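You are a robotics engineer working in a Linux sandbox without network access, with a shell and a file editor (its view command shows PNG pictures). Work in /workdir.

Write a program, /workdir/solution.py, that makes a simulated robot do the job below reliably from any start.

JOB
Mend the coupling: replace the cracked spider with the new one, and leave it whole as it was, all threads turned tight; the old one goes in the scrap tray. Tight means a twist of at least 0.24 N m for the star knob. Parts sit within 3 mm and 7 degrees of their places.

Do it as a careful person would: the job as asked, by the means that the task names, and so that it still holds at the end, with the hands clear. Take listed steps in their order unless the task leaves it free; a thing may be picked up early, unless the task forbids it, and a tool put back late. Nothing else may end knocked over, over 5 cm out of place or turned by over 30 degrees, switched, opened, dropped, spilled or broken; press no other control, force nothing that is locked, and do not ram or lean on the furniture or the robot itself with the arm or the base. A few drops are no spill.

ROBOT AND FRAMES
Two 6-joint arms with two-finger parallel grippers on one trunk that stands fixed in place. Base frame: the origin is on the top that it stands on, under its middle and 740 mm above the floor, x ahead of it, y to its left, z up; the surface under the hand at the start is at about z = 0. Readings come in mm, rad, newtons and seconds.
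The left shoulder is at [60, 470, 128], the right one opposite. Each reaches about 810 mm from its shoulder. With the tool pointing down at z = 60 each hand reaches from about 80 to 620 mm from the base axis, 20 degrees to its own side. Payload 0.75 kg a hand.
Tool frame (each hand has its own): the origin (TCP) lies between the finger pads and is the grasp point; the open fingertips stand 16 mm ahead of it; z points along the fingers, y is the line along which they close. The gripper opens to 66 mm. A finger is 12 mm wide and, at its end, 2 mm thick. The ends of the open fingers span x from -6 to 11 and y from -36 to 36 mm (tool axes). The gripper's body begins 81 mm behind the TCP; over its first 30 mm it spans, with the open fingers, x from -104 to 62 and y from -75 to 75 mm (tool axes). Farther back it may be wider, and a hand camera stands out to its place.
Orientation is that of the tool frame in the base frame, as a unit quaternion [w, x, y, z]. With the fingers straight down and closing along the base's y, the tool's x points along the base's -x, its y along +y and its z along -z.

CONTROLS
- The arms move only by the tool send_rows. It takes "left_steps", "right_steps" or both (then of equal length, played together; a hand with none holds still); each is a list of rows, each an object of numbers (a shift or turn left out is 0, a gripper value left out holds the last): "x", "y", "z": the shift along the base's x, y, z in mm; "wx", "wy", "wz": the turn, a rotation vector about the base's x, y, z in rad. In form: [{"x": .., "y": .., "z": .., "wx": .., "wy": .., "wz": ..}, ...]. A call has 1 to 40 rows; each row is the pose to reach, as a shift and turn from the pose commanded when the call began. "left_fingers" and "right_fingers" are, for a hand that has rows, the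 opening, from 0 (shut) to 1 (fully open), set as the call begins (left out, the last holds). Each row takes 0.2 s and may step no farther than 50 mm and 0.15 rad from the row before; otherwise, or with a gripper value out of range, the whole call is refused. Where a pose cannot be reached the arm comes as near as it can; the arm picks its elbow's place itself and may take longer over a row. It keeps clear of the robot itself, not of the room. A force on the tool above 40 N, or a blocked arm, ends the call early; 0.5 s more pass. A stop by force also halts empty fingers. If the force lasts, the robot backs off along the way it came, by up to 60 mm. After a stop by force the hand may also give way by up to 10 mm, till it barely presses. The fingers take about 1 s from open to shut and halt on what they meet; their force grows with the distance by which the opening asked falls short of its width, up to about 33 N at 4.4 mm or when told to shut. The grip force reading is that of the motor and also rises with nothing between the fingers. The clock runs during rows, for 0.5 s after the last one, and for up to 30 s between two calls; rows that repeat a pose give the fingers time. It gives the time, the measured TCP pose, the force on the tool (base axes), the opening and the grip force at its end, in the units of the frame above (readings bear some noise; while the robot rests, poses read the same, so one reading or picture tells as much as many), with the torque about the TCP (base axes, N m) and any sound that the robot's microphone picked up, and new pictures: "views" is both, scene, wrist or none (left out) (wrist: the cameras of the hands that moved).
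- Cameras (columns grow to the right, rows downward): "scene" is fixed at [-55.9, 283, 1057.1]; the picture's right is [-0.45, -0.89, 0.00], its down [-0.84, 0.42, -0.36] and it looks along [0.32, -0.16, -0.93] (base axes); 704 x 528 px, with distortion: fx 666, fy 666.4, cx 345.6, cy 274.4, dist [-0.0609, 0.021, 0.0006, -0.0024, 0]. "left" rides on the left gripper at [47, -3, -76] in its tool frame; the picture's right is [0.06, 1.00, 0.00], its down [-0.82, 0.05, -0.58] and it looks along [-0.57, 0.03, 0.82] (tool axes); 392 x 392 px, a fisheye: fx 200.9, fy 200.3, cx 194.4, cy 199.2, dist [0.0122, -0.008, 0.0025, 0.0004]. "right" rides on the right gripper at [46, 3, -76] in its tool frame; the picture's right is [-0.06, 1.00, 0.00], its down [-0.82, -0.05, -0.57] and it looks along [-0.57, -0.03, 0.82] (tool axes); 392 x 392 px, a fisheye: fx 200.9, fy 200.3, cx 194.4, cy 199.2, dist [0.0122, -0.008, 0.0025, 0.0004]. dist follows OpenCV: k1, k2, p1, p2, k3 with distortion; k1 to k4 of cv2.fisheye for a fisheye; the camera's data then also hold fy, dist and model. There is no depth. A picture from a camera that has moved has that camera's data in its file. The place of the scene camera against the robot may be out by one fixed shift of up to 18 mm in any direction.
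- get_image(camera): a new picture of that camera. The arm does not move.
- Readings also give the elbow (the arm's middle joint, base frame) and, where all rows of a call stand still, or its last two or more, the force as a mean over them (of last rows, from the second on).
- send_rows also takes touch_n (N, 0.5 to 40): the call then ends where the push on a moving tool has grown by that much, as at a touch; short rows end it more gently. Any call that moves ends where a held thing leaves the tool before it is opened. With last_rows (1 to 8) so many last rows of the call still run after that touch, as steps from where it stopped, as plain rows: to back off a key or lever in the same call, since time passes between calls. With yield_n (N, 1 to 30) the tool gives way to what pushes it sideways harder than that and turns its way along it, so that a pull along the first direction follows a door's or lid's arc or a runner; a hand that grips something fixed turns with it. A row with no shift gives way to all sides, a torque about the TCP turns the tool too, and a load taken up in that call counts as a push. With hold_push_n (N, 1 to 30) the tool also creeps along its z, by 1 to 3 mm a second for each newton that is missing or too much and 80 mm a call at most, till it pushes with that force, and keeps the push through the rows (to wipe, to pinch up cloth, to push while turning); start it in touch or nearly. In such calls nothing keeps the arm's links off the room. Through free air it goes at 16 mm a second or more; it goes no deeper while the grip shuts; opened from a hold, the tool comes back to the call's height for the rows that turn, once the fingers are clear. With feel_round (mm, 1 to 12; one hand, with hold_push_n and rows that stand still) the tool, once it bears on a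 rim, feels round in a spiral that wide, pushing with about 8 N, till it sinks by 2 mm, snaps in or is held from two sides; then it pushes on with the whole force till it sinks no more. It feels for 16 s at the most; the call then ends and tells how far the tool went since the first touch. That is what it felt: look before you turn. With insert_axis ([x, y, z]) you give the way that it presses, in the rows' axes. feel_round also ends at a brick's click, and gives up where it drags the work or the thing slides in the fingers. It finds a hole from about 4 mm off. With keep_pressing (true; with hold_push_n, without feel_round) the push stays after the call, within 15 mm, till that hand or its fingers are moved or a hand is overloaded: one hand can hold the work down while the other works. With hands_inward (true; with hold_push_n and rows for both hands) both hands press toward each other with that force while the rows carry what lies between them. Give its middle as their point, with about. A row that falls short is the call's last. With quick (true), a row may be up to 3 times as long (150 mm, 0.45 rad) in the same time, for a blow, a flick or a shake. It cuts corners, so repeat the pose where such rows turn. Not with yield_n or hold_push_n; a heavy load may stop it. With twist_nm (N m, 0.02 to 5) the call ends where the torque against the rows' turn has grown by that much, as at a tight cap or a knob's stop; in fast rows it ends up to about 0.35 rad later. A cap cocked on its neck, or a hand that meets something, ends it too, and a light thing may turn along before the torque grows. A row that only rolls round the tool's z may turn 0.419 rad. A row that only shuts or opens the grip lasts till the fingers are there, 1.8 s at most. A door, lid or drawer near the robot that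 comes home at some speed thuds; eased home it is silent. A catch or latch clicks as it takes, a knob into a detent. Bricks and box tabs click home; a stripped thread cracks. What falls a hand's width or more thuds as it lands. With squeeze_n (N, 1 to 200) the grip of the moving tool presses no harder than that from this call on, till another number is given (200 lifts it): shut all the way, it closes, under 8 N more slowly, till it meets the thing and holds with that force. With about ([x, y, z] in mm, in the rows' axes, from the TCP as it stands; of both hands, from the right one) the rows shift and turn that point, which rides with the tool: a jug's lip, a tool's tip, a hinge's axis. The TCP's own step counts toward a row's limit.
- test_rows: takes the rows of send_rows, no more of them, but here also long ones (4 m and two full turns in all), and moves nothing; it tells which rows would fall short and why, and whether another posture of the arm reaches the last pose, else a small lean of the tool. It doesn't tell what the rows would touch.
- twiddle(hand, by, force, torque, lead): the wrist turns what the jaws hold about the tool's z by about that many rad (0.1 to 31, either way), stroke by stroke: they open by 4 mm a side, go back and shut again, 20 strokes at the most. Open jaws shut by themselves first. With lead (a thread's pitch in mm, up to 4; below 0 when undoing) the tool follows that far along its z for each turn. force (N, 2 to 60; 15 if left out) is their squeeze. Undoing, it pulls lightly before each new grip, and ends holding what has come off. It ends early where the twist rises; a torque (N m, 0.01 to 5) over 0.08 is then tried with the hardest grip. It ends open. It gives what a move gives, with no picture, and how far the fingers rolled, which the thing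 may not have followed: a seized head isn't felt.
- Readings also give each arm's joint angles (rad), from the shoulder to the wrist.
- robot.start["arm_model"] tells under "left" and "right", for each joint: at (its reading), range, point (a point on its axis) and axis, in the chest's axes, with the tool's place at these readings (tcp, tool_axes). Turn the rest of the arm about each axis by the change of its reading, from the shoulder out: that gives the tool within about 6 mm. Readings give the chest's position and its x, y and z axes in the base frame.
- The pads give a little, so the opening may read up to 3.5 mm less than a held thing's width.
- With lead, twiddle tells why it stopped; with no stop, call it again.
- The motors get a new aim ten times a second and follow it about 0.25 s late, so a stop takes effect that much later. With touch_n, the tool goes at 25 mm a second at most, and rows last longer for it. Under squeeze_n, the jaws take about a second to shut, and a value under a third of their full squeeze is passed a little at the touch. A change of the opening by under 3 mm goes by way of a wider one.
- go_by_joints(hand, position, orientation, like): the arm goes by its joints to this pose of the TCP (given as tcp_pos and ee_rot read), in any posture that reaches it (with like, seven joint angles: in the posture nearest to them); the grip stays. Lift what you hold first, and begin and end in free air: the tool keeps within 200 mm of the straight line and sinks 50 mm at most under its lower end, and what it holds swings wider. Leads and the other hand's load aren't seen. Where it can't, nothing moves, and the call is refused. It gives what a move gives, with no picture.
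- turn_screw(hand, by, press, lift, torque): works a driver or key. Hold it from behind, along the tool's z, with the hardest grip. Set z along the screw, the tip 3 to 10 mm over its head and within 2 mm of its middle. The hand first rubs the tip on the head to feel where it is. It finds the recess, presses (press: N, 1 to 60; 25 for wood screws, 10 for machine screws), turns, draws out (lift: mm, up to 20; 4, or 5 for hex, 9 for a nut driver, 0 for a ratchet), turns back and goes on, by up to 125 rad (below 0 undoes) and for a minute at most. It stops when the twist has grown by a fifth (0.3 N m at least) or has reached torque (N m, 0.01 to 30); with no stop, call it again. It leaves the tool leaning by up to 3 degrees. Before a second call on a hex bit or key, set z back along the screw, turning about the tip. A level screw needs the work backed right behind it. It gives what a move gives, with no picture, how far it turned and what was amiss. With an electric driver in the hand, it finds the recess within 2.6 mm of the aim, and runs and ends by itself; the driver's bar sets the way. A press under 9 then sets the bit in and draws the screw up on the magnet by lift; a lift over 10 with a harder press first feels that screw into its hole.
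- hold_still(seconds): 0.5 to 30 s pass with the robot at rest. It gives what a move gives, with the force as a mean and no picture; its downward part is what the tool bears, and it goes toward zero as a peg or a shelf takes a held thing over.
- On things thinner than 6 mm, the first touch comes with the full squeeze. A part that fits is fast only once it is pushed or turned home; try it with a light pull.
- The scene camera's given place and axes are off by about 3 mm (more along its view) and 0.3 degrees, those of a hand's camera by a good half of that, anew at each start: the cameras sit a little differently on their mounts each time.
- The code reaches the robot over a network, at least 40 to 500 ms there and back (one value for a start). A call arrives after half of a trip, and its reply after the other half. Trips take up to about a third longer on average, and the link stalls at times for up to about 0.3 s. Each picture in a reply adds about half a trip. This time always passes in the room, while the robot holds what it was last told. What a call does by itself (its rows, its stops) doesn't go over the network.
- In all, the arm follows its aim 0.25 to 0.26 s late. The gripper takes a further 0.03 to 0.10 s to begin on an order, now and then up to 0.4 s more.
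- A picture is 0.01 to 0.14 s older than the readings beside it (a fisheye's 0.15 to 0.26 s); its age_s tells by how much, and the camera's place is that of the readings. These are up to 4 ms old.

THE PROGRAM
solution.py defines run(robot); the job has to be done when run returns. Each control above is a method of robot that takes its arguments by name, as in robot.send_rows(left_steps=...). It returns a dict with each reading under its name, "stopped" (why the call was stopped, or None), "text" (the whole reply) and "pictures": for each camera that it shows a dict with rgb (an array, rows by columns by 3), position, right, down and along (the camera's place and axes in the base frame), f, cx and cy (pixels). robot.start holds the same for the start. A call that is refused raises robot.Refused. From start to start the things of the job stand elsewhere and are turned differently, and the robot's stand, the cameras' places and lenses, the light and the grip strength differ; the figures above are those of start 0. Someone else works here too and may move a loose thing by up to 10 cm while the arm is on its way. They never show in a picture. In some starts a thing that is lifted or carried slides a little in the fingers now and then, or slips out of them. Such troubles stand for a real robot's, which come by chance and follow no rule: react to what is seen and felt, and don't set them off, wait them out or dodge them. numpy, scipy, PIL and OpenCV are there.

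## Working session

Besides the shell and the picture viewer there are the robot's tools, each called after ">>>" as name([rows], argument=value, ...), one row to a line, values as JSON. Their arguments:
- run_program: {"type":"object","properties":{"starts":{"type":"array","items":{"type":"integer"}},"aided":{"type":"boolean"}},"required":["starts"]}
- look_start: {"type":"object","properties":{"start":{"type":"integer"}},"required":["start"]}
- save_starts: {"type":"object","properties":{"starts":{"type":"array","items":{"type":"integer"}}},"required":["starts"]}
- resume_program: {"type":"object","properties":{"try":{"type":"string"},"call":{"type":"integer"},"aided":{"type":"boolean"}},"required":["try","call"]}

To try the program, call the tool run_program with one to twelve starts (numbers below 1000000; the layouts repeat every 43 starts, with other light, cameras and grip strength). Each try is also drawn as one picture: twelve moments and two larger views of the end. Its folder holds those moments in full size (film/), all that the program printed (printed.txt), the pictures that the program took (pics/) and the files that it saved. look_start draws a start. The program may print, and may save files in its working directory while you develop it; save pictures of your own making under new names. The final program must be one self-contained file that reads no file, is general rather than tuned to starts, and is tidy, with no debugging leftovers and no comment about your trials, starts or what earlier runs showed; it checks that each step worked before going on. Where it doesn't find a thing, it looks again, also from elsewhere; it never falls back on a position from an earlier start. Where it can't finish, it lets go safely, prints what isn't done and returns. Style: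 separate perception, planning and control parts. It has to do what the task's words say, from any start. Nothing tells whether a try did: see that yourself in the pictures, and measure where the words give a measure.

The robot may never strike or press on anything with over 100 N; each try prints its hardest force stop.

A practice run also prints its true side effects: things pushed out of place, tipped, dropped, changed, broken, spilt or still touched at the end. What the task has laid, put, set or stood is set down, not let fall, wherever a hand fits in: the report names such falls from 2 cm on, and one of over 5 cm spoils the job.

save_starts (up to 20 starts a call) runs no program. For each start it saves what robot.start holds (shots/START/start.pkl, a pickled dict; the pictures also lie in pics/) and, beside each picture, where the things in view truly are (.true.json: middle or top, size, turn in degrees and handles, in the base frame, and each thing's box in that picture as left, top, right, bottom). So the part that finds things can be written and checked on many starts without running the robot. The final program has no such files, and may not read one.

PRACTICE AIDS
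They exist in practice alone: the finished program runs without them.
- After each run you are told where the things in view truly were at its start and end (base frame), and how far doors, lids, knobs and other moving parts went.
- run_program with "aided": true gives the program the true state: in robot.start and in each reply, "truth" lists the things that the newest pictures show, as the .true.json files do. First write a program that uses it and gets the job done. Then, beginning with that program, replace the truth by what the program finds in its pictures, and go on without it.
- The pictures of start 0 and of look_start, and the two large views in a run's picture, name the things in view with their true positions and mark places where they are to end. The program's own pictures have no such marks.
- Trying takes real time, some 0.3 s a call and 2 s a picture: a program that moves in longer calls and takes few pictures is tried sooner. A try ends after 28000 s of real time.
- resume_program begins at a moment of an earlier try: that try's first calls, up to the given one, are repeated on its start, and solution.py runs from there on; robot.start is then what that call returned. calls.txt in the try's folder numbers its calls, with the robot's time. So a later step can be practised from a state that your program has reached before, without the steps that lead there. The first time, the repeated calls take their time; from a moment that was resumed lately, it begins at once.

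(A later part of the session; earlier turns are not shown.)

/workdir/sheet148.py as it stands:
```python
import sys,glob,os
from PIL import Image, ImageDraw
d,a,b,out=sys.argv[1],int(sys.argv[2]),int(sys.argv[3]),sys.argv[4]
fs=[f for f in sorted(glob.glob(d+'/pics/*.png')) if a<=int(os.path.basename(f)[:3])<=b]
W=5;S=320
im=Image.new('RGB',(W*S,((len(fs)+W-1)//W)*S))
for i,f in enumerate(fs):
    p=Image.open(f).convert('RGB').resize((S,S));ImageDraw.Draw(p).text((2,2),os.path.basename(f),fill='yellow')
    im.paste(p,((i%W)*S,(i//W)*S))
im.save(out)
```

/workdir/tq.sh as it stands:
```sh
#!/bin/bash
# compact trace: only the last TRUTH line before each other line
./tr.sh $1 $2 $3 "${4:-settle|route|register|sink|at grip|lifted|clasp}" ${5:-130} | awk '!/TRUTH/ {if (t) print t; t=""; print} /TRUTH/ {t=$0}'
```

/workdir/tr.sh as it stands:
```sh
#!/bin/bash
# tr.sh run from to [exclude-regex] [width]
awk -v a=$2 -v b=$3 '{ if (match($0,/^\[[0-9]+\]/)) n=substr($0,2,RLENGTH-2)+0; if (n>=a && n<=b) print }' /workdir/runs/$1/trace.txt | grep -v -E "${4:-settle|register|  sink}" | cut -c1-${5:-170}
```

```bash
cd /workdir && ./tq.sh 029_start36 27 113 "register|sink|route|at grip" 170 | cut -c1-170 | head -110
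```

```text
[27] identify upper hub 2 21 [19, 40]
[27] lies upper hub [108.88 228.67  23.16] 90.9 -13.07 rest 90.0
[27] fetch upper hub [inf, inf, 11.51, inf]
[27] hold left -13.07 12.0 [-6.83  0.   21.3 ]
[29] match upper hub 55 0.67 [ 83.55 235.44  25.7 ] -14.84 91.12
[30] settle [-0.22 -2.09  2.14] [-0.36  0.14 -0.11] [0. 0. 0. 0. 0. 0.] [ 1.  -0.5  5. ]
[31] settle [0.18 0.32 2.38] [-0.08  0.11  0.51] [-1.15 -1.78 -6.01  3.36  1.36 -5.06] [0.6 0.  2.6]
[32] match upper hub 57 0.69 [ 82.15 235.68  26.95] -14.99 91.4
[39] match upper hub 56 0.71 [ 83.11 235.29  26.04] -14.26 91.01
[40] settle [-0.46  0.42  1.04] [-0.02 -0.13 -0.31] [-1.94 -4.65 -7.73  4.81  5.73 -3.39] [ 0.8 -0.1  4.7]
[41] match upper hub 56 0.69 [ 83.47 235.35  26.02] -14.27 90.82
[42] clasp upper hub 50.9 [0.4 0.2 6.4]
[43]    TRUTH upper hub (116.0, 225.0, 48.0) 74.0 90 [11.0, 84.0]
[43] lifted upper hub [-1.67 -1.87  2.17] [-0.2 -1.6 -8.8]
[44]    TRUTH upper hub (116.0, 224.0, 48.0) 74.0 90 [11.0, 85.0]
[44] grip upper hub 0 46 0.87 [21.94  0.12  0.54] [-55.92  -0.26] 0.01
[44] spot upper hub 90 2.43 [ 78.31 188.24] 57.55 24.71
[46]    TRUTH upper hub (95.0, 159.0, 66.0) 24.0 94 [27.0, 105.0]
[46] grip upper hub 0 42 0.88 [22.65  0.39 -0.27] [-54.61  -0.64] -0.16
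[47]    TRUTH upper hub (96.0, 158.0, 27.0) 30.0 90 [-10.0, 64.0]
[47] settle [ 0.02 -1.81  5.36] [-0.6   0.22  0.34] [0. 0. 0. 0. 0. 0.] [-0.3 -1.1  1.7]
[48]    TRUTH upper hub (96.0, 157.0, 33.0) 31.0 89 [-4.0, 70.0]
[48] settle [ 0.01 -0.58 -1.05] [ 0.21 -0.14 -0.18] [ -1.43 -12.26  -6.05   7.56   8.7   -2.92] [0.3 0.9 2.5]
[53]    TRUTH upper hub (96.0, 157.0, 26.0) 30.0 90 [-11.0, 62.0]
[54] HUNT upper hub
[62] identify upper hub 2 26 [39, 19]
[62] lies upper hub [ 92.01 167.99  24.77] 89.81 -59.64 rest 90.0
[62] fetch upper hub [1.55, 2.55, 13.55, 15.05]
[62] hold left -59.64 42.0 [-7.1   0.   30.07]
[64] match upper hub 81 0.76 [ 78.78 188.01  24.84] -58.03 88.93
[65] settle [-0.58 -2.33  4.26] [-0.65 -0.04  0.44] [0. 0. 0. 0. 0. 0.] [ 0.4 -1.1  2.9]
[66] settle [ 0.39 -0.01  0.75] [0.06 0.22 0.09] [-0.28 -8.3  -5.47  5.67  2.41  5.59] [ 1.5 -0.3  3.5]
[67] match upper hub 87 0.78 [ 79.19 187.96  25.37] -58.34 88.64
[74] match upper hub 88 0.59 [ 79.7  188.16  22.4 ] -58.55 89.15
[75] settle [ 0.06 -1.38  0.82] [-0.13 -0.02  0.01] [-1.43 -8.19 -6.3   6.71  4.2   4.79] [ 0.5 -1.1  3.7]
[76] settle [ 0.05 -0.58  0.43] [-0.17  0.   -0.08] [-1.22 -8.02 -8.68  6.98  5.29  5.22] [0.  0.6 1.8]
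[77] match upper hub 77 0.51 [ 79.61 188.18  22.45] -58.52 89.28
[78]    TRUTH upper hub (97.0, 158.0, 26.0) 30.0 90 [-11.0, 62.0]
[78] clasp upper hub 51.1 [ 1.  -1.8  4.1]
[79]    TRUTH upper hub (98.0, 155.0, 45.0) 30.0 90 [9.0, 82.0]
[79] lifted upper hub [ 1.12 -2.09 -0.68] [-0.2 -1.3 -8. ]
[80] grip upper hub 0 59 0.52 [17.42  0.23 24.82] [-41.91   0.3 ] -0.23
[80] spot upper hub 0 2.22 [314. 210.] 76.0 -45.25
[82]    TRUTH upper hub (314.0, 204.0, 84.0) 51.0 5 [43.0, 124.0]
[82] grip upper hub 0 6 0.09 [18.08 -0.03 24.19] [-41.91   0.54] -0.44
[83]    TRUTH upper hub (319.0, 209.0, 37.0) 57.0 0 [0.0, 74.0]
[83] settle [-5.65  2.36 -7.44] [ 1.36  0.74 -0.83] [0. 0. 0. 0. 0. 0.] [-6.6  3.7 18.6]
[83] MISHAP the left hand has run into something
[84] spot upper hub 0 1.71 [328. 210.] 76.0 44.26
[86]    TRUTH upper hub (321.0, 207.0, 66.0) 145.0 19 [20.0, 113.0]
[87] grip upper hub 0 24 0.21 [21.8  -0.82 22.58] [-42.54   1.24] -0.29
[87] MISHAP the place for the upper hub is not free
[89]    TRUTH upper hub (319.0, 208.0, 86.0) 145.0 19 [40.0, 133.0]
[89] spot upper hub 0 2.0 [244. 196.] 56.0 56.1
[92]    TRUTH upper hub (240.0, 194.0, 68.0) 145.0 20 [22.0, 115.0]
[92] grip upper hub 0 14 0.12 [21.8  -0.84 22.58] [-42.54   1.24] -0.28
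[92] MISHAP the place for the upper hub is not free
[94]    TRUTH upper hub (239.0, 195.0, 86.0) 145.0 19 [39.0, 133.0]
[94] spot upper hub 0 2.44 [384. 308.] 78.3 -64.06
[96]    TRUTH upper hub (376.0, 304.0, 71.0) 52.0 21 [24.0, 119.0]
[97] grip upper hub 0 4 0.04 [26.95 -0.79 22.85] [-45.68   1.12] -0.21
[98]    TRUTH upper hub (385.0, 301.0, 37.0) 56.0 1 [0.0, 75.0]
[98] settle [ 0.34  2.82 -1.53] [ 0.44 -0.15 -0.2 ] [0. 0. 0. 0. 0. 0.] [ 1.4 -1.6 10.9]
[99]    TRUTH upper hub (389.0, 307.0, 37.0) 56.0 1 [0.0, 75.0]
[99] settle [-3.59 -3.28 -1.76] [ 0.    0.35 -0.45] [-5.4   1.95 -1.81 -9.71 -1.22 -2.42] [ 4.   2.6 14.7]
[102]    TRUTH upper hub (390.0, 307.0, 37.0) 56.0 0 [0.0, 74.0]
[104] HUNT upper hub
[112] identify upper hub 2 70 [61, 41]
[112] jaws 57 0.05 0.01
[112] lies upper hub [390.56 311.85  14.27] 0.0 57.0 rest 0.0
```

```bash
cd /workdir && rm -rf bak/src_ctx11c && cp -r src bak/src_ctx11c && python3 mkfinal.py | grep -v shadows && cp solution.py bak/final030.py && grep -nE "TRACE|open\(|pickle|truth|import " solution.py; grep -n "#" solution.py | grep -v "====" | cut -c1-150
```

```text
undefined []
unused []
unread attributes set()
2274 lines; over 120: 0 over 130: 0 max 120
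9:import contextlib
10:import copy
11:import itertools
12:from dataclasses import dataclass, field, replace
13:from functools import partial
14:from operator import attrgetter, itemgetter
16:import cv2
17:import numpy as np
18:from scipy import linalg, ndimage, spatial
19:from scipy.spatial.transform import Rotation
22:# Geometry. Lengths are in mm and angles in rad; a pose is a 4 x 4 matrix.
217:# The parts. Each has its origin on its axis, at its foot; the fixture's x runs along the bridge.
258:    symmetry: float            # the least turn that leaves it the same
259:    seat_height: float = 0.0   # of its foot in the fixture
260:    entry: float = 0.0         # how far above its seat it first meets the fixture
261:    play: float = 0.0          # the turn that its seat leaves it
262:    thread: float = 0.0        # how far above its seat its thread takes
263:    grip_height: float = 0.0   # of the TCP over its foot
266:    offsets: tuple = (0,)      # from its middle, along its length, at which it may be gripped
267:    rest: np.ndarray = field(default_factory=pose)   # its pose over the point of the mat under its middle
319:JAW_HALF_ANGLE = 20   # degrees; the hub's jaws are at 60, 180 and 300
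323:# The ways in which parts can lie on the mat, best first. The bridge's faces are alike, so it need only topple flat.
327:# The ways in which they can lean on other things.
335:# Perception, part 1: cameras, and fitting the outline of a model to a picture.
560:# Perception, part 2: the hand in its own camera's picture.
563:# One finger in the tool frame, y counted from half the opening: two silhouette lines and two blocks that hold it.
623:# Perception, part 3: finding things on the bench by their colour and shape.
715:# Perception, part 4: what is known of the bench, and where the hands truly are.
751:    NEAR = np.array([0.2, 0.25, 0.3, 0.3, 0.4, 0.7, 12.0])   # in each joint's angle, and in sights gone by
808:        self.plain = np.zeros(self.height.shape, bool)   # where nothing stood but the things of the job
862:        self.landmarks = [self.bridge, self.hub, *self.knobs]   # seated parts that are sighted along with the fixture
896:        if part.kind is HUB:   # it looks the same however it is turned
1042:            # The hub looks the same however it is turned about its axis.
1082:# Planning: reach, clearance, grips, places to set things down and the ways between them.
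1088:MARGIN = 14.0   # that a way keeps round things
1089:SAG = 9.0       # by which the tool may trail below a rising way
1092:RUN_UP, SHOVE = 22.0, 40.0   # how far behind a part the fingers come down, and how far they shove it
1093:# The share of its lean that the tool keeps over either end of a way, and how fast that fades.
1406:# Control, part 1: the motions of one arm.
1411:FRICTION = np.array([4.0, 12.5, 9.0, 8.0, 4.0, 4.5]) / 1000   # how far each joint trails its command
1412:DROOP = 2.4e-5                                                # of a joint under gravity, for each mm of its lever
1602:# Control, part 2: looking, picking up, setting down and fitting.
1606:ROCKING = (0, 1, 2, -1, -2, -3, -4, 3, 4, 0)   # turns, in units of its play, that coax a part in where it catches
1636:    # ---- looking ----
1784:            # The turn of the hub's jaws does not show from above, so a hub that has moved needs a closer look.
1789:    # ---- moving ----
1821:    # ---- handling ----
1987:        arm.settle(goal(kind.entry + 16), 2.0, 2)   # learns the loaded arm's sag while the part cannot touch
2021:# Control, part 3: the steps of the repair. Each can be tried again, and then goes on with what is left of it.
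2024:STROKE = 300 * DEG    # five lobes of a knob
2026:OUT_OF_THE_WAY = 85.0   # things lower than this are clear of a hand that works at the coupling
2059:    # ---- taking apart ----
2139:    # ---- putting together ----
```

>>> run_program(starts=[172,173,174,175,176,177,178,179,180,181,182,183])

```text
start 172: the program ran to its end; ended at 1136 s after 574 calls; force stops 0; side effects: none; picture: runs/030_start172/film.png
truly, at the start (base frame, mm): new spider middle [340.0, 231.0, 8.0], turned 11.0 degrees; upper hub middle [245.0, 50.0, 114.0], turned -90.0 degrees; bearing bridge middle [245.0, 50.0, 131.0], turned -90.0 degrees; star knob middle [245.0, 125.0, 148.0], turned -90.0 degrees; star knob middle [245.0, -25.0, 148.0], turned -90.0 degrees; cracked spider middle [245.0, 50.0, 83.0], turned -90.0 degrees; scrap tray top [345.0, -200.0, 4.0], turned -94.0 degrees; scrap tray middle [345.0, -200.0, 15.0], turned -94.0 degrees; leaflet middle [525.0, 298.0, 133.0], turned -93.0 degrees; inner plate middle [305.0, -400.0, 16.0], turned -89.0 degrees; inner plate middle [365.0, -400.0, 16.0], turned -92.0 degrees
truly, at the end (base frame, mm): new spider middle [245.0, 50.0, 83.0], turned 91.0 degrees; upper hub middle [245.0, 50.0, 114.0], turned -88.0 degrees; bearing bridge middle [245.0, 50.0, 131.0], turned 90.0 degrees; star knob middle [245.0, 125.0, 147.0], turned 56.0 degrees; star knob middle [245.0, -25.0, 147.0], turned 64.0 degrees; cracked spider middle [345.0, -199.0, 12.0], turned -5.0 degrees; scrap tray top [345.0, -200.0, 4.0], turned -94.0 degrees; inner plate middle [305.0, -400.0, 16.0], turned -89.0 degrees; pin link middle [210.0, -505.0, 23.0], turned -93.0 degrees; inner plate middle [365.0, -400.0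, 16.0], turned -92.0 degrees; plate rest middle [365.0, -400.0, 7.0], turned -90.0 degrees; inner plate middle [425.0, -400.0, 16.0], turned -89.0 degrees; pin link middle [210.0, -635.0, 23.0], turned -86.0 degrees; bush link middle [415.0, -520.0, 14.0], turned -88.0 degrees; leaflet middle [525.0, 298.0, 133.0], turned -93.0 degrees; scrap tray middle [345.0, -200.0, 15.0], turned -94.0 degrees
The coupling is mended.

start 173: the program ran to its end; ended at 1144 s after 562 calls; force stops 0; side effects: none; picture: runs/030_start173/film.png
truly, at the start (base frame, mm): new spider middle [288.0, 248.0, 8.0], turned -93.0 degrees; upper hub middle [245.0, 50.0, 114.0], turned -90.0 degrees; bearing bridge middle [245.0, 50.0, 131.0], turned -90.0 degrees; star knob middle [245.0, 125.0, 148.0], turned -90.0 degrees; star knob middle [245.0, -25.0, 148.0], turned -90.0 degrees; cracked spider middle [245.0, 50.0, 83.0], turned -90.0 degrees; scrap tray top [345.0, -200.0, 4.0], turned -94.0 degrees; leaflet middle [500.0, 187.0, 133.0], turned -97.0 degrees; scrap tray middle [345.0, -200.0, 15.0], turned -94.0 degrees; inner plate middle [305.0, -400.0, 16.0], turned -89.0 degrees; inner plate middle [365.0, -400.0, 16.0], turned -92.0 degrees
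truly, at the end (base frame, mm): new spider middle [245.0, 50.0, 83.0], turned -90.0 degrees; upper hub middle [245.0, 50.0, 114.0], turned -90.0 degrees; bearing bridge middle [244.0, 49.0, 131.0], turned -90.0 degrees; star knob middle [245.0, 125.0, 147.0], turned 102.0 degrees; star knob middle [245.0, -25.0, 147.0], turned -54.0 degrees; cracked spider middle [345.0, -199.0, 12.0], turned -4.0 degrees; scrap tray top [345.0, -200.0, 4.0], turned -94.0 degrees; inner plate middle [305.0, -400.0, 16.0], turned -89.0 degrees; pin link middle [210.0, -505.0, 23.0], turned -93.0 degrees; inner plate middle [365.0, -400.0, 16.0], turned -92.0 degrees; plate rest middle [365.0, -400.0, 7.0], turned -90.0 degrees; inner plate middle [425.0, -400.0, 16.0], turned -89.0 degrees; bush link middle [415.0, -520.0, 14.0], turned -88.0 degrees; pin link middle [210.0, -635.0, 23.0], turned -86.0 degrees; scrap tray middle [345.0, -200.0, 15.0], turned -94.0 degrees; leaflet middle [500.0, 187.0, 133.0], turned -97.0 degrees
The coupling is mended.

start 174: the program ran to its end; ended at 1132 s after 576 calls; force stops 0; side effects: none; picture: runs/030_start174/film.png
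truly, at the start (base frame, mm): new spider middle [221.0, 182.0, 8.0], turned 168.0 degrees; upper hub middle [245.0, -50.0, 114.0], turned -90.0 degrees; bearing bridge middle [245.0, -50.0, 131.0], turned -90.0 degrees; star knob middle [245.0, 25.0, 148.0], turned -90.0 degrees; star knob middle [245.0, -125.0, 148.0], turned -90.0 degrees; cracked spider middle [245.0, -50.0, 83.0], turned -90.0 degrees; scrap tray top [223.0, -220.0, 4.0], turned 14.0 degrees; scrap tray middle [223.0, -220.0, 15.0], turned 14.0 degrees; leaflet middle [489.0, 229.0, 133.0], turned -84.0 degrees; inner plate middle [305.0, -500.0, 16.0], turned -89.0 degrees; inner plate middle [365.0, -500.0, 16.0], turned -92.0 degrees; plate rest middle [365.0, -500.0, 7.0], turned -90.0 degrees; inner plate middle [425.0, -500.0, 16.0], turned -89.0 degrees
truly, at the end (base frame, mm): new spider middle [245.0, -50.0, 83.0], turned -30.0 degrees; upper hub middle [245.0, -49.0, 114.0], turned -91.0 degrees; bearing bridge middle [244.0, -50.0, 131.0], turned -90.0 degrees; star knob middle [245.0, 25.0, 147.0], turned 110.0 degrees; star knob middle [245.0, -125.0, 147.0], turned 120.0 degrees; cracked spider middle [223.0, -220.0, 12.0], turned 103.0 degrees; scrap tray top [223.0, -220.0, 4.0], turned 14.0 degrees; inner plate middle [305.0, -500.0, 16.0], turned -89.0 degrees; inner plate middle [365.0, -500.0, 16.0], turned -92.0 degrees; plate rest middle [365.0, -500.0, 7.0], turned -90.0 degrees; pin link middle [210.0, -605.0, 23.0], turned -93.0 degrees; inner plate middle [425.0, -500.0, 16.0], turned -89.0 degrees; scrap tray middle [223.0, -220.0, 15.0], turned 14.0 degrees; leaflet middle [489.0, 229.0, 133.0], turned -84.0 degrees; pin link middle [210.0, -735.0, 23.0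], turned -86.0 degrees
The coupling is mended.

start 175: the program ran to its end; ended at 1133 s after 466 calls; force stops 0; side effects: none; picture: runs/030_start175/film.png
truly, at the start (base frame, mm): new spider middle [359.0, 31.0, 8.0], turned 112.0 degrees; upper hub middle [245.0, -50.0, 114.0], turned -90.0 degrees; bearing bridge middle [245.0, -50.0, 131.0], turned -90.0 degrees; star knob middle [245.0, 25.0, 148.0], turned -90.0 degrees; star knob middle [245.0, -125.0, 148.0], turned -90.0 degrees; cracked spider middle [245.0, -50.0, 83.0], turned -90.0 degrees; scrap tray top [345.0, -300.0, 4.0], turned -94.0 degrees; scrap tray middle [345.0, -300.0, 15.0], turned -94.0 degrees; leaflet middle [554.0, 199.0, 133.0], turned -88.0 degrees; inner plate middle [305.0, -500.0, 16.0], turned -89.0 degrees; inner plate middle [365.0, -500.0, 16.0], turned -92.0 degrees; plate rest middle [365.0, -500.0, 7.0], turned -90.0 degrees
truly, at the end (base frame, mm): new spider middle [245.0, -50.0, 83.0], turned 30.0 degrees; upper hub middle [188.0, -244.0, 37.0], turned -143.0 degrees; bearing bridge middle [97.0, -182.0, 6.0], turned -91.0 degrees; star knob middle [273.0, 164.0, 11.0], turned -31.0 degrees; star knob middle [393.0, -118.0, 11.0], turned -1.0 degrees; cracked spider middle [344.0, -301.0, 12.0], turned 176.0 degrees; scrap tray top [345.0, -300.0, 4.0], turned -94.0 degrees; inner plate middle [305.0, -500.0, 16.0], turned -89.0 degrees; inner plate middle [365.0, -500.0, 16.0], turned -92.0 degrees; plate rest middle [365.0, -500.0, 7.0], turned -90.0 degrees; pin link middle [210.0, -605.0, 23.0], turned -93.0 degrees; scrap tray middle [345.0, -300.0, 15.0], turned -94.0 degrees; inner plate middle [425.0, -500.0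, 16.0], turned -89.0 degrees; bush link middle [415.0, -620.0, 14.0], turned -88.0 degrees; pin link middle [210.0, -735.0, 23.0], turned -86.0 degrees; leaflet middle [554.0, 199.0, 133.0], turned -88.0 degrees
Stopped, as the upper hub was not found. Not done: fit the upper hub; fit the bridge; screw the left star knob tight; screw the right star knob tight; move the hands clear.

start 176: the program ran to its end; ended at 1059 s after 561 calls; force stops 0; side effects: none; picture: runs/030_start176/film.png
truly, at the start (base frame, mm): new spider middle [420.0, 54.0, 8.0], turned 158.0 degrees; upper hub middle [295.0, 100.0, 114.0], turned -90.0 degrees; bearing bridge middle [295.0, 100.0, 131.0], turned -90.0 degrees; star knob middle [295.0, 175.0, 148.0], turned -90.0 degrees; star knob middle [295.0, 25.0, 148.0], turned -90.0 degrees; cracked spider middle [295.0, 100.0, 83.0], turned -90.0 degrees; scrap tray top [395.0, -150.0, 4.0], turned -94.0 degrees; pin link middle [260.0, -455.0, 23.0], turned -93.0 degrees; inner plate middle [355.0, -350.0, 16.0], turned -89.0 degrees; pin link middle [260.0, -585.0, 23.0], turned -86.0 degrees; inner plate middle [415.0, -350.0, 16.0], turned -92.0 degrees; bush link middle [465.0, -470.0, 14.0], turned -88.0 degrees; plate rest middle [415.0, -350.0, 7.0], turned -90.0 degrees; inner plate middle [475.0, -350.0, 16.0], turned -89.0 degrees; bush link middle [469.0, -600.0, 14.0], turned -94.0 degrees; pin cap middle [260.0, -705.0, 8.0], turned 90.0 degrees
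truly, at the end (base frame, mm): new spider middle [295.0, 100.0, 83.0], turned 91.0 degrees; upper hub middle [295.0, 100.0, 114.0], turned -89.0 degrees; bearing bridge middle [295.0, 99.0, 131.0], turned -90.0 degrees; star knob middle [295.0, 175.0, 147.0], turned 11.0 degrees; star knob middle [295.0, 25.0, 147.0], turned 116.0 degrees; cracked spider middle [394.0, -150.0, 12.0], turned 176.0 degrees; scrap tray top [395.0, -150.0, 4.0], turned -94.0 degrees; pin link middle [260.0, -455.0, 23.0], turned -93.0 degrees; inner plate middle [355.0, -350.0, 16.0], turned -89.0 degrees; pin link middle [260.0, -585.0, 23.0], turned -86.0 degrees; inner plate middle [415.0, -350.0, 16.0], turned -92.0 degrees; plate rest middle [415.0, -350.0, 7.0], turned -90.0 degrees; bush link middle [465.0, -470.0, 14.0], turned -88.0 degrees; inner plate middle [475.0, -350.0, 16.0], turned -89.0 degrees; pin cap middle [260.0, -705.0, 8.0], turned 90.0 degrees; bush link middle [469.0, -600.0, 14.0], turned -94.0 degrees
The coupling is mended.

start 177: the program ran to its end; ended at 1173 s after 613 calls; force stops 0; side effects: none; picture: runs/030_start177/film.png
truly, at the start (base frame, mm): new spider middle [186.0, 90.0, 8.0], turned -154.0 degrees; upper hub middle [295.0, 100.0, 114.0], turned -90.0 degrees; bearing bridge middle [295.0, 100.0, 131.0], turned -90.0 degrees; star knob middle [295.0, 175.0, 148.0], turned -90.0 degrees; star knob middle [295.0, 25.0, 148.0], turned -90.0 degrees; cracked spider middle [295.0, 100.0, 83.0], turned -90.0 degrees; scrap tray top [395.0, -150.0, 4.0], turned -94.0 degrees; scrap tray middle [395.0, -150.0, 15.0], turned -94.0 degrees; leaflet middle [527.0, 304.0, 133.0], turned -109.0 degrees; inner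 plate middle [355.0, -350.0, 16.0], turned -89.0 degrees; inner plate middle [415.0, -350.0, 16.0], turned -92.0 degrees; plate rest middle [415.0, -350.0, 7.0], turned -90.0 degrees
truly, at the end (base frame, mm): new spider middle [295.0, 100.0, 83.0], turned -90.0 degrees; upper hub middle [295.0, 100.0, 114.0], turned -90.0 degrees; bearing bridge middle [295.0, 100.0, 131.0], turned -90.0 degrees; star knob middle [295.0, 175.0, 147.0], turned -51.0 degrees; star knob middle [295.0, 25.0, 147.0], turned 1.0 degrees; cracked spider middle [394.0, -151.0, 12.0], turned 176.0 degrees; scrap tray top [395.0, -150.0, 4.0], turned -94.0 degrees; pin link middle [260.0, -455.0, 23.0], turned -93.0 degrees; inner plate middle [355.0, -350.0, 16.0], turned -89.0 degrees; pin link middle [260.0, -585.0, 23.0], turned -86.0 degrees; inner plate middle [415.0, -350.0, 16.0], turned -92.0 degrees; plate rest middle [415.0, -350.0, 7.0], turned -90.0 degrees; bush link middle [465.0, -470.0, 14.0], turned -88.0 degrees; inner plate middle [475.0, -350.0, 16.0], turned -89.0 degrees; leaflet middle [527.0, 304.0, 133.0], turned -109.0 degrees; pin cap middle [260.0, -705.0, 8.0], turned 90.0 degrees
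The coupling is mended.

start 178: the program ran to its end; ended at 1184 s after 572 calls; force stops 0; side effects: none; picture: runs/030_start178/film.png
truly, at the start (base frame, mm): new spider middle [317.0, -29.0, 8.0], turned -47.0 degrees; upper hub middle [195.0, -50.0, 114.0], turned -90.0 degrees; bearing bridge middle [195.0, -50.0, 131.0], turned -90.0 degrees; star knob middle [195.0, 25.0, 148.0], turned -90.0 degrees; star knob middle [195.0, -125.0, 148.0], turned -90.0 degrees; cracked spider middle [195.0, -50.0, 83.0], turned -90.0 degrees; scrap tray top [295.0, -300.0, 4.0], turned -94.0 degrees; scrap tray middle [295.0, -300.0, 15.0], turned -94.0 degrees; leaflet middle [510.0, 23.0, 133.0], turned -90.0 degrees; inner plate middle [255.0, -500.0, 16.0], turned -89.0 degrees; inner plate middle [315.0, -500.0, 16.0], turned -92.0 degrees; plate rest middle [315.0, -500.0, 7.0], turned -90.0 degrees; inner plate middle [375.0, -500.0, 16.0], turned -89.0 degrees
truly, at the end (base frame, mm): new spider middle [195.0, -50.0, 83.0], turned -90.0 degrees; upper hub middle [195.0, -50.0, 114.0], turned -90.0 degrees; bearing bridge middle [195.0, -49.0, 131.0], turned -90.0 degrees; star knob middle [195.0, 25.0, 147.0], turned 45.0 degrees; star knob middle [195.0, -125.0, 147.0], turned -175.0 degrees; cracked spider middle [294.0, -299.0, 12.0], turned 176.0 degrees; scrap tray top [296.0, -300.0, 4.0], turned -94.0 degrees; inner plate middle [255.0, -500.0, 16.0], turned -89.0 degrees; inner plate middle [315.0, -500.0, 16.0], turned -92.0 degrees; plate rest middle [315.0, -500.0, 7.0], turned -90.0 degrees; inner plate middle [375.0, -500.0, 16.0], turned -89.0 degrees; scrap tray middle [296.0, -300.0, 15.0], turned -94.0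 degrees; pin link middle [160.0, -605.0, 23.0], turned -93.0 degrees; bush link middle [365.0, -620.0, 14.0], turned -88.0 degrees; pin link middle [160.0, -735.0, 23.0], turned -86.0 degrees; bush link middle [369.0, -750.0, 14.0], turned -94.0 degrees
The coupling is mended.

start 179: the program ran to its end; ended at 1040 s after 536 calls; force stops 0; side effects: none; picture: runs/030_start179/film.png
truly, at the start (base frame, mm): new spider middle [207.0, -3.0, 8.0], turned 108.0 degrees; upper hub middle [295.0, -50.0, 114.0], turned -90.0 degrees; bearing bridge middle [295.0, -50.0, 131.0], turned -90.0 degrees; star knob middle [295.0, 25.0, 148.0], turned -90.0 degrees; star knob middle [295.0, -125.0, 148.0], turned -90.0 degrees; cracked spider middle [295.0, -50.0, 83.0], turned -90.0 degrees; scrap tray top [395.0, -300.0, 4.0], turned -94.0 degrees; scrap tray middle [395.0, -300.0, 15.0], turned -94.0 degrees; leaflet middle [552.0, 223.0, 133.0], turned -96.0 degrees; inner plate middle [355.0, -500.0, 16.0], turned -89.0 degrees; inner plate middle [415.0, -500.0, 16.0], turned -92.0 degrees; plate rest middle [415.0, -500.0, 7.0], turned -90.0 degrees; inner plate middle [475.0, -500.0, 16.0], turned -89.0 degrees
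truly, at the end (base frame, mm): new spider middle [295.0, -50.0, 83.0], turned 31.0 degrees; upper hub middle [295.0, -50.0, 114.0], turned -89.0 degrees; bearing bridge middle [295.0, -50.0, 131.0], turned -90.0 degrees; star knob middle [295.0, 25.0, 147.0], turned 118.0 degrees; star knob middle [295.0, -125.0, 147.0], turned 57.0 degrees; cracked spider middle [395.0, -300.0, 12.0], turned -164.0 degrees; scrap tray top [396.0, -300.0, 4.0], turned -94.0 degrees; inner plate middle [355.0, -500.0, 16.0], turned -89.0 degrees; pin link middle [260.0, -605.0, 23.0], turned -93.0 degrees; inner plate middle [415.0, -500.0, 16.0], turned -92.0 degrees; plate rest middle [415.0, -500.0, 7.0], turned -90.0 degrees; scrap tray middle [396.0, -300.0, 15.0], turned -94.0 degrees; inner plate middle [475.0, -500.0, 16.0], turned -89.0 degrees; pin link middle [260.0, -735.0, 23.0], turned -86.0 degrees; bush link middle [465.0, -620.0, 14.0], turned -88.0 degrees; leaflet middle [552.0, 223.0, 133.0], turned -96.0 degrees
The coupling is mended.

start 180: the program ran to its end; ended at 1261 s after 579 calls; force stops 0; side effects: none; picture: runs/030_start180/film.png
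truly, at the start (base frame, mm): new spider middle [252.0, 289.0, 8.0], turned -92.0 degrees; upper hub middle [245.0, 50.0, 114.0], turned -90.0 degrees; bearing bridge middle [245.0, 50.0, 131.0], turned -90.0 degrees; star knob middle [245.0, 125.0, 148.0], turned -90.0 degrees; star knob middle [245.0, -25.0, 148.0], turned -90.0 degrees; cracked spider middle [245.0, 50.0, 83.0], turned -90.0 degrees; scrap tray top [345.0, -200.0, 4.0], turned -94.0 degrees; inner plate middle [305.0, -400.0, 16.0], turned -89.0 degrees; inner plate middle [365.0, -400.0, 16.0], turned -92.0 degrees; pin link middle [210.0, -505.0, 23.0], turned -93.0 degrees; plate rest middle [365.0, -400.0, 7.0], turned -90.0 degrees; inner plate middle [425.0, -400.0, 16.0], turned -89.0 degrees; bush link middle [415.0, -520.0, 14.0], turned -88.0 degrees; pin link middle [210.0, -635.0, 23.0], turned -86.0 degrees; leaflet middle [531.0, 246.0, 133.0], turned -87.0 degrees; bush link middle [419.0, -650.0, 14.0], turned -94.0 degrees
truly, at the end (base frame, mm): new spider middle [245.0, 50.0, 83.0], turned -150.0 degrees; upper hub middle [244.0, 50.0, 114.0], turned -90.0 degrees; bearing bridge middle [244.0, 50.0, 131.0], turned -90.0 degrees; star knob middle [245.0, 125.0, 147.0], turned 45.0 degrees; star knob middle [245.0, -25.0, 147.0], turned 130.0 degrees; cracked spider middle [343.0, -201.0, 12.0], turned -24.0 degrees; scrap tray top [345.0, -200.0, 4.0], turned -94.0 degrees; inner plate middle [305.0, -400.0, 16.0], turned -89.0 degrees; pin link middle [210.0, -505.0, 23.0], turned -93.0 degrees; inner plate middle [365.0, -400.0, 16.0], turned -92.0 degrees; plate rest middle [365.0, -400.0, 7.0], turned -90.0 degrees; inner plate middle [425.0, -400.0, 16.0], turned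 -89.0 degrees; pin link middle [210.0, -635.0, 23.0], turned -86.0 degrees; bush link middle [415.0, -520.0, 14.0], turned -88.0 degrees; scrap tray middle [345.0, -200.0, 15.0], turned -94.0 degrees; bush link middle [419.0, -650.0, 14.0], turned -94.0 degrees
The coupling is mended.

start 181: the program ran to its end; ended at 1330 s after 588 calls; force stops 0; side effects: none; picture: runs/030_start181/film.png
truly, at the start (base frame, mm): new spider middle [286.0, 268.0, 8.0], turned -23.0 degrees; upper hub middle [295.0, 0.0, 114.0], turned -90.0 degrees; bearing bridge middle [295.0, 0.0, 131.0], turned -90.0 degrees; star knob middle [295.0, 75.0, 148.0], turned -90.0 degrees; star knob middle [295.0, -75.0, 148.0], turned -90.0 degrees; cracked spider middle [295.0, 0.0, 83.0], turned -90.0 degrees; scrap tray top [395.0, -250.0, 4.0], turned -94.0 degrees; leaflet middle [543.0, 129.0, 133.0], turned -98.0 degrees; scrap tray middle [395.0, -250.0, 15.0], turned -94.0 degrees
truly, at the end (base frame, mm): new spider middle [295.0, 0.0, 83.0], turned -149.0 degrees; upper hub middle [295.0, -1.0, 114.0], turned -89.0 degrees; bearing bridge middle [295.0, -1.0, 131.0], turned -90.0 degrees; star knob middle [295.0, 75.0, 147.0], turned 118.0 degrees; star knob middle [295.0, -75.0, 147.0], turned 4.0 degrees; cracked spider middle [393.0, -252.0, 12.0], turned -4.0 degrees; scrap tray top [395.0, -250.0, 4.0], turned -94.0 degrees; inner plate middle [355.0, -450.0, 16.0], turned -89.0 degrees; pin link middle [260.0, -555.0, 23.0], turned -93.0 degrees; inner plate middle [415.0, -450.0, 16.0], turned -92.0 degrees; plate rest middle [415.0, -450.0, 7.0], turned -90.0 degrees; inner plate middle [475.0, -450.0, 16.0], turned -89.0 degrees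; scrap tray middle [395.0, -250.0, 15.0], turned -94.0 degrees; pin link middle [260.0, -685.0, 23.0], turned -86.0 degrees; bush link middle [465.0, -570.0, 14.0], turned -88.0 degrees
The coupling is mended.

start 182: the program ran to its end; ended at 1115 s after 583 calls; force stops 0; side effects: none; picture: runs/030_start182/film.png
truly, at the start (base frame, mm): new spider middle [337.0, 252.0, 8.0], turned -142.0 degrees; upper hub middle [245.0, -50.0, 114.0], turned -90.0 degrees; bearing bridge middle [245.0, -50.0, 131.0], turned -90.0 degrees; star knob middle [245.0, 25.0, 148.0], turned -90.0 degrees; star knob middle [245.0, -125.0, 148.0], turned -90.0 degrees; cracked spider middle [245.0, -50.0, 83.0], turned -90.0 degrees; scrap tray top [345.0, -300.0, 4.0], turned -94.0 degrees; scrap tray middle [345.0, -300.0, 15.0], turned -94.0 degrees; leaflet middle [525.0, 181.0, 133.0], turned -91.0 degrees
truly, at the end (base frame, mm): new spider middle [245.0, -50.0, 83.0], turned 31.0 degrees; upper hub middle [245.0, -50.0, 114.0], turned -89.0 degrees; bearing bridge middle [245.0, -49.0, 131.0], turned -90.0 degrees; star knob middle [245.0, 25.0, 147.0], turned 53.0 degrees; star knob middle [245.0, -125.0, 147.0], turned 58.0 degrees; cracked spider middle [344.0, -300.0, 12.0], turned 176.0 degrees; scrap tray top [345.0, -300.0, 4.0], turned -94.0 degrees; inner plate middle [305.0, -500.0, 16.0], turned -89.0 degrees; inner plate middle [365.0, -500.0, 16.0], turned -92.0 degrees; plate rest middle [365.0, -500.0, 7.0], turned -90.0 degrees; pin link middle [210.0, -605.0, 23.0], turned -93.0 degrees; scrap tray middle [345.0, -300.0, 15.0], turned -94.0 degrees; inner plate middle [425.0, -500.0, 16.0], turned -89.0 degrees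; bush link middle [415.0, -620.0, 14.0], turned -88.0 degrees; pin link middle [210.0, -735.0, 23.0], turned -86.0 degrees; leaflet middle [525.0, 181.0, 133.0], turned -91.0 degrees
The coupling is mended.

start 183: the program ran to its end; ended at 1109 s after 557 calls; force stops 0; side effects: none; picture: runs/030_start183/film.png
truly, at the start (base frame, mm): new spider middle [199.0, 165.0, 8.0], turned 145.0 degrees; upper hub middle [195.0, -50.0, 114.0], turned -90.0 degrees; bearing bridge middle [195.0, -50.0, 131.0], turned -90.0 degrees; star knob middle [195.0, 25.0, 148.0], turned -90.0 degrees; star knob middle [195.0, -125.0, 148.0], turned -90.0 degrees; cracked spider middle [195.0, -50.0, 83.0], turned -90.0 degrees; scrap tray top [295.0, -300.0, 4.0], turned -94.0 degrees; scrap tray middle [295.0, -300.0, 15.0], turned -94.0 degrees; leaflet middle [508.0, 97.0, 133.0], turned -88.0 degrees; inner plate middle [315.0, -500.0, 16.0], turned -92.0 degrees; inner plate middle [255.0, -500.0, 16.0], turned -89.0 degrees; inner plate middle [375.0, -500.0, 16.0], turned -89.0 degrees; plate rest middle [315.0, -500.0, 7.0], turned -90.0 degrees
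truly, at the end (base frame, mm): new spider middle [195.0, -50.0, 83.0], turned -90.0 degrees; upper hub middle [194.0, -50.0, 114.0], turned -90.0 degrees; bearing bridge middle [195.0, -50.0, 131.0], turned 90.0 degrees; star knob middle [195.0, 25.0, 147.0], turned 50.0 degrees; star knob middle [195.0, -125.0, 147.0], turned -110.0 degrees; cracked spider middle [293.0, -300.0, 12.0], turned 176.0 degrees; scrap tray top [295.0, -300.0, 4.0], turned -94.0 degrees; inner plate middle [255.0, -500.0, 16.0], turned -89.0 degrees; inner plate middle [315.0, -500.0, 16.0], turned -92.0 degrees; plate rest middle [315.0, -500.0, 7.0], turned -90.0 degrees; inner plate middle [375.0, -500.0, 16.0], turned -89.0 degrees; scrap tray middle [295.0, -300.0, 15.0], turned -94.0 degrees; pin link middle [160.0, -605.0, 23.0], turned -93.0 degrees; pin link middle [160.0, -735.0, 23.0], turned -86.0 degrees; bush link middle [369.0, -750.0, 14.0], turned -94.0 degrees
The coupling is mended.
```

```bash
cd /workdir; ls runs/030_start175/pics | grep png | sed 's/.png//' | tr '\n' ' ' | tail -c 1100; echo; ls runs/030_start175; tail -5 runs/030_start175/calls.txt
```

```text
5_left 098_left 109_left 113_right 117_right 121_right 162_right 165_right 177_right 179_right 184_right 189_right 191_right 194_right 196_right 204_right 206_right 212_right 216_right 219_right 222_right 231_right 233_right 236_right 241_right 245_right 248_right 251_right 253_right 260_right 264_left 269_left 274_left 279_left 281_left 284_left 287_left 298_left 302_right 306_right 310_right 312_right 315_right 317_right 325_right 337_right 339_right 342_right 344_right 348_right 351_right 354_right 356_right 363_right 373_right 375_right 380_right 385_right 388_right 393_right 396_right 398_right 400_right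 403_right 405_right 407_right 409_right 411_right 413_right 416_right 418_right 420_right 422_right 424_right 426_right 429_right 431_right 433_right 435_right 437_right 439_right 442_right 444_scene 446_left 448_left 450_left 452_left 454_left 456_left 460_right 463_right 466_left 468_left 470_scene 472_right 475_right 477_right 480_left 483_right 487_left 489_left 491_left 494_right 497_left 501_right 503_scene 505_left 508_right 511_left 514_right 517_left 520_left 522_scene 
calls.txt
film
film.png
pics
printed.txt
solution.py
462 1113.7 s send_rows
463 1123.0 s send_rows
464 1123.8 s send_rows
465 1132.5 s send_rows
466 1132.6 s get_image
```

View /workdir/runs/030_start175/film.png

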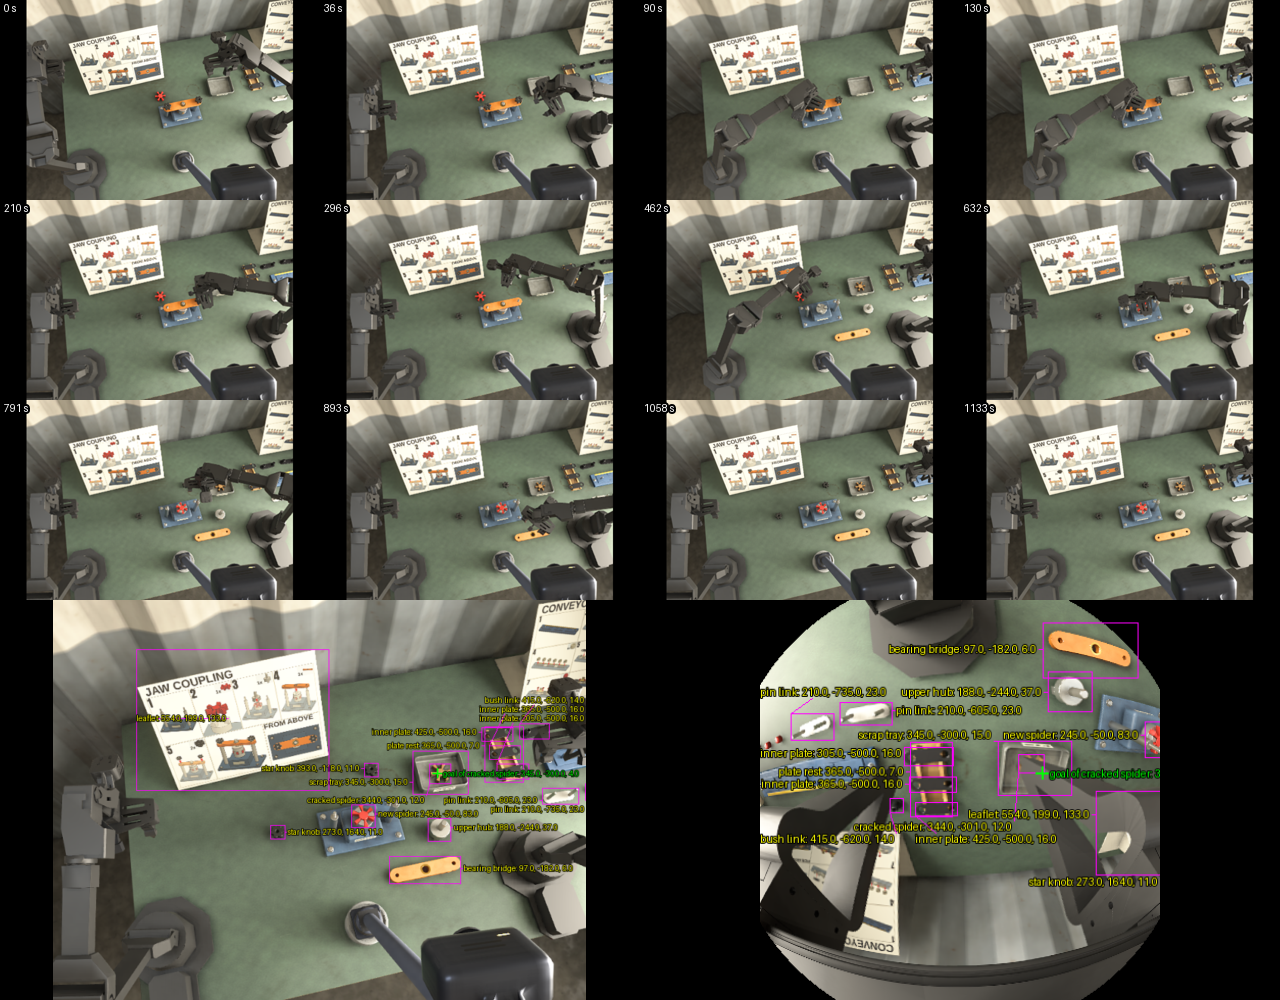

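```bash
cd /workdir && python3 sheet148.py runs/030_start175 373 424 v/h175.png
```

```text
(no output)
```

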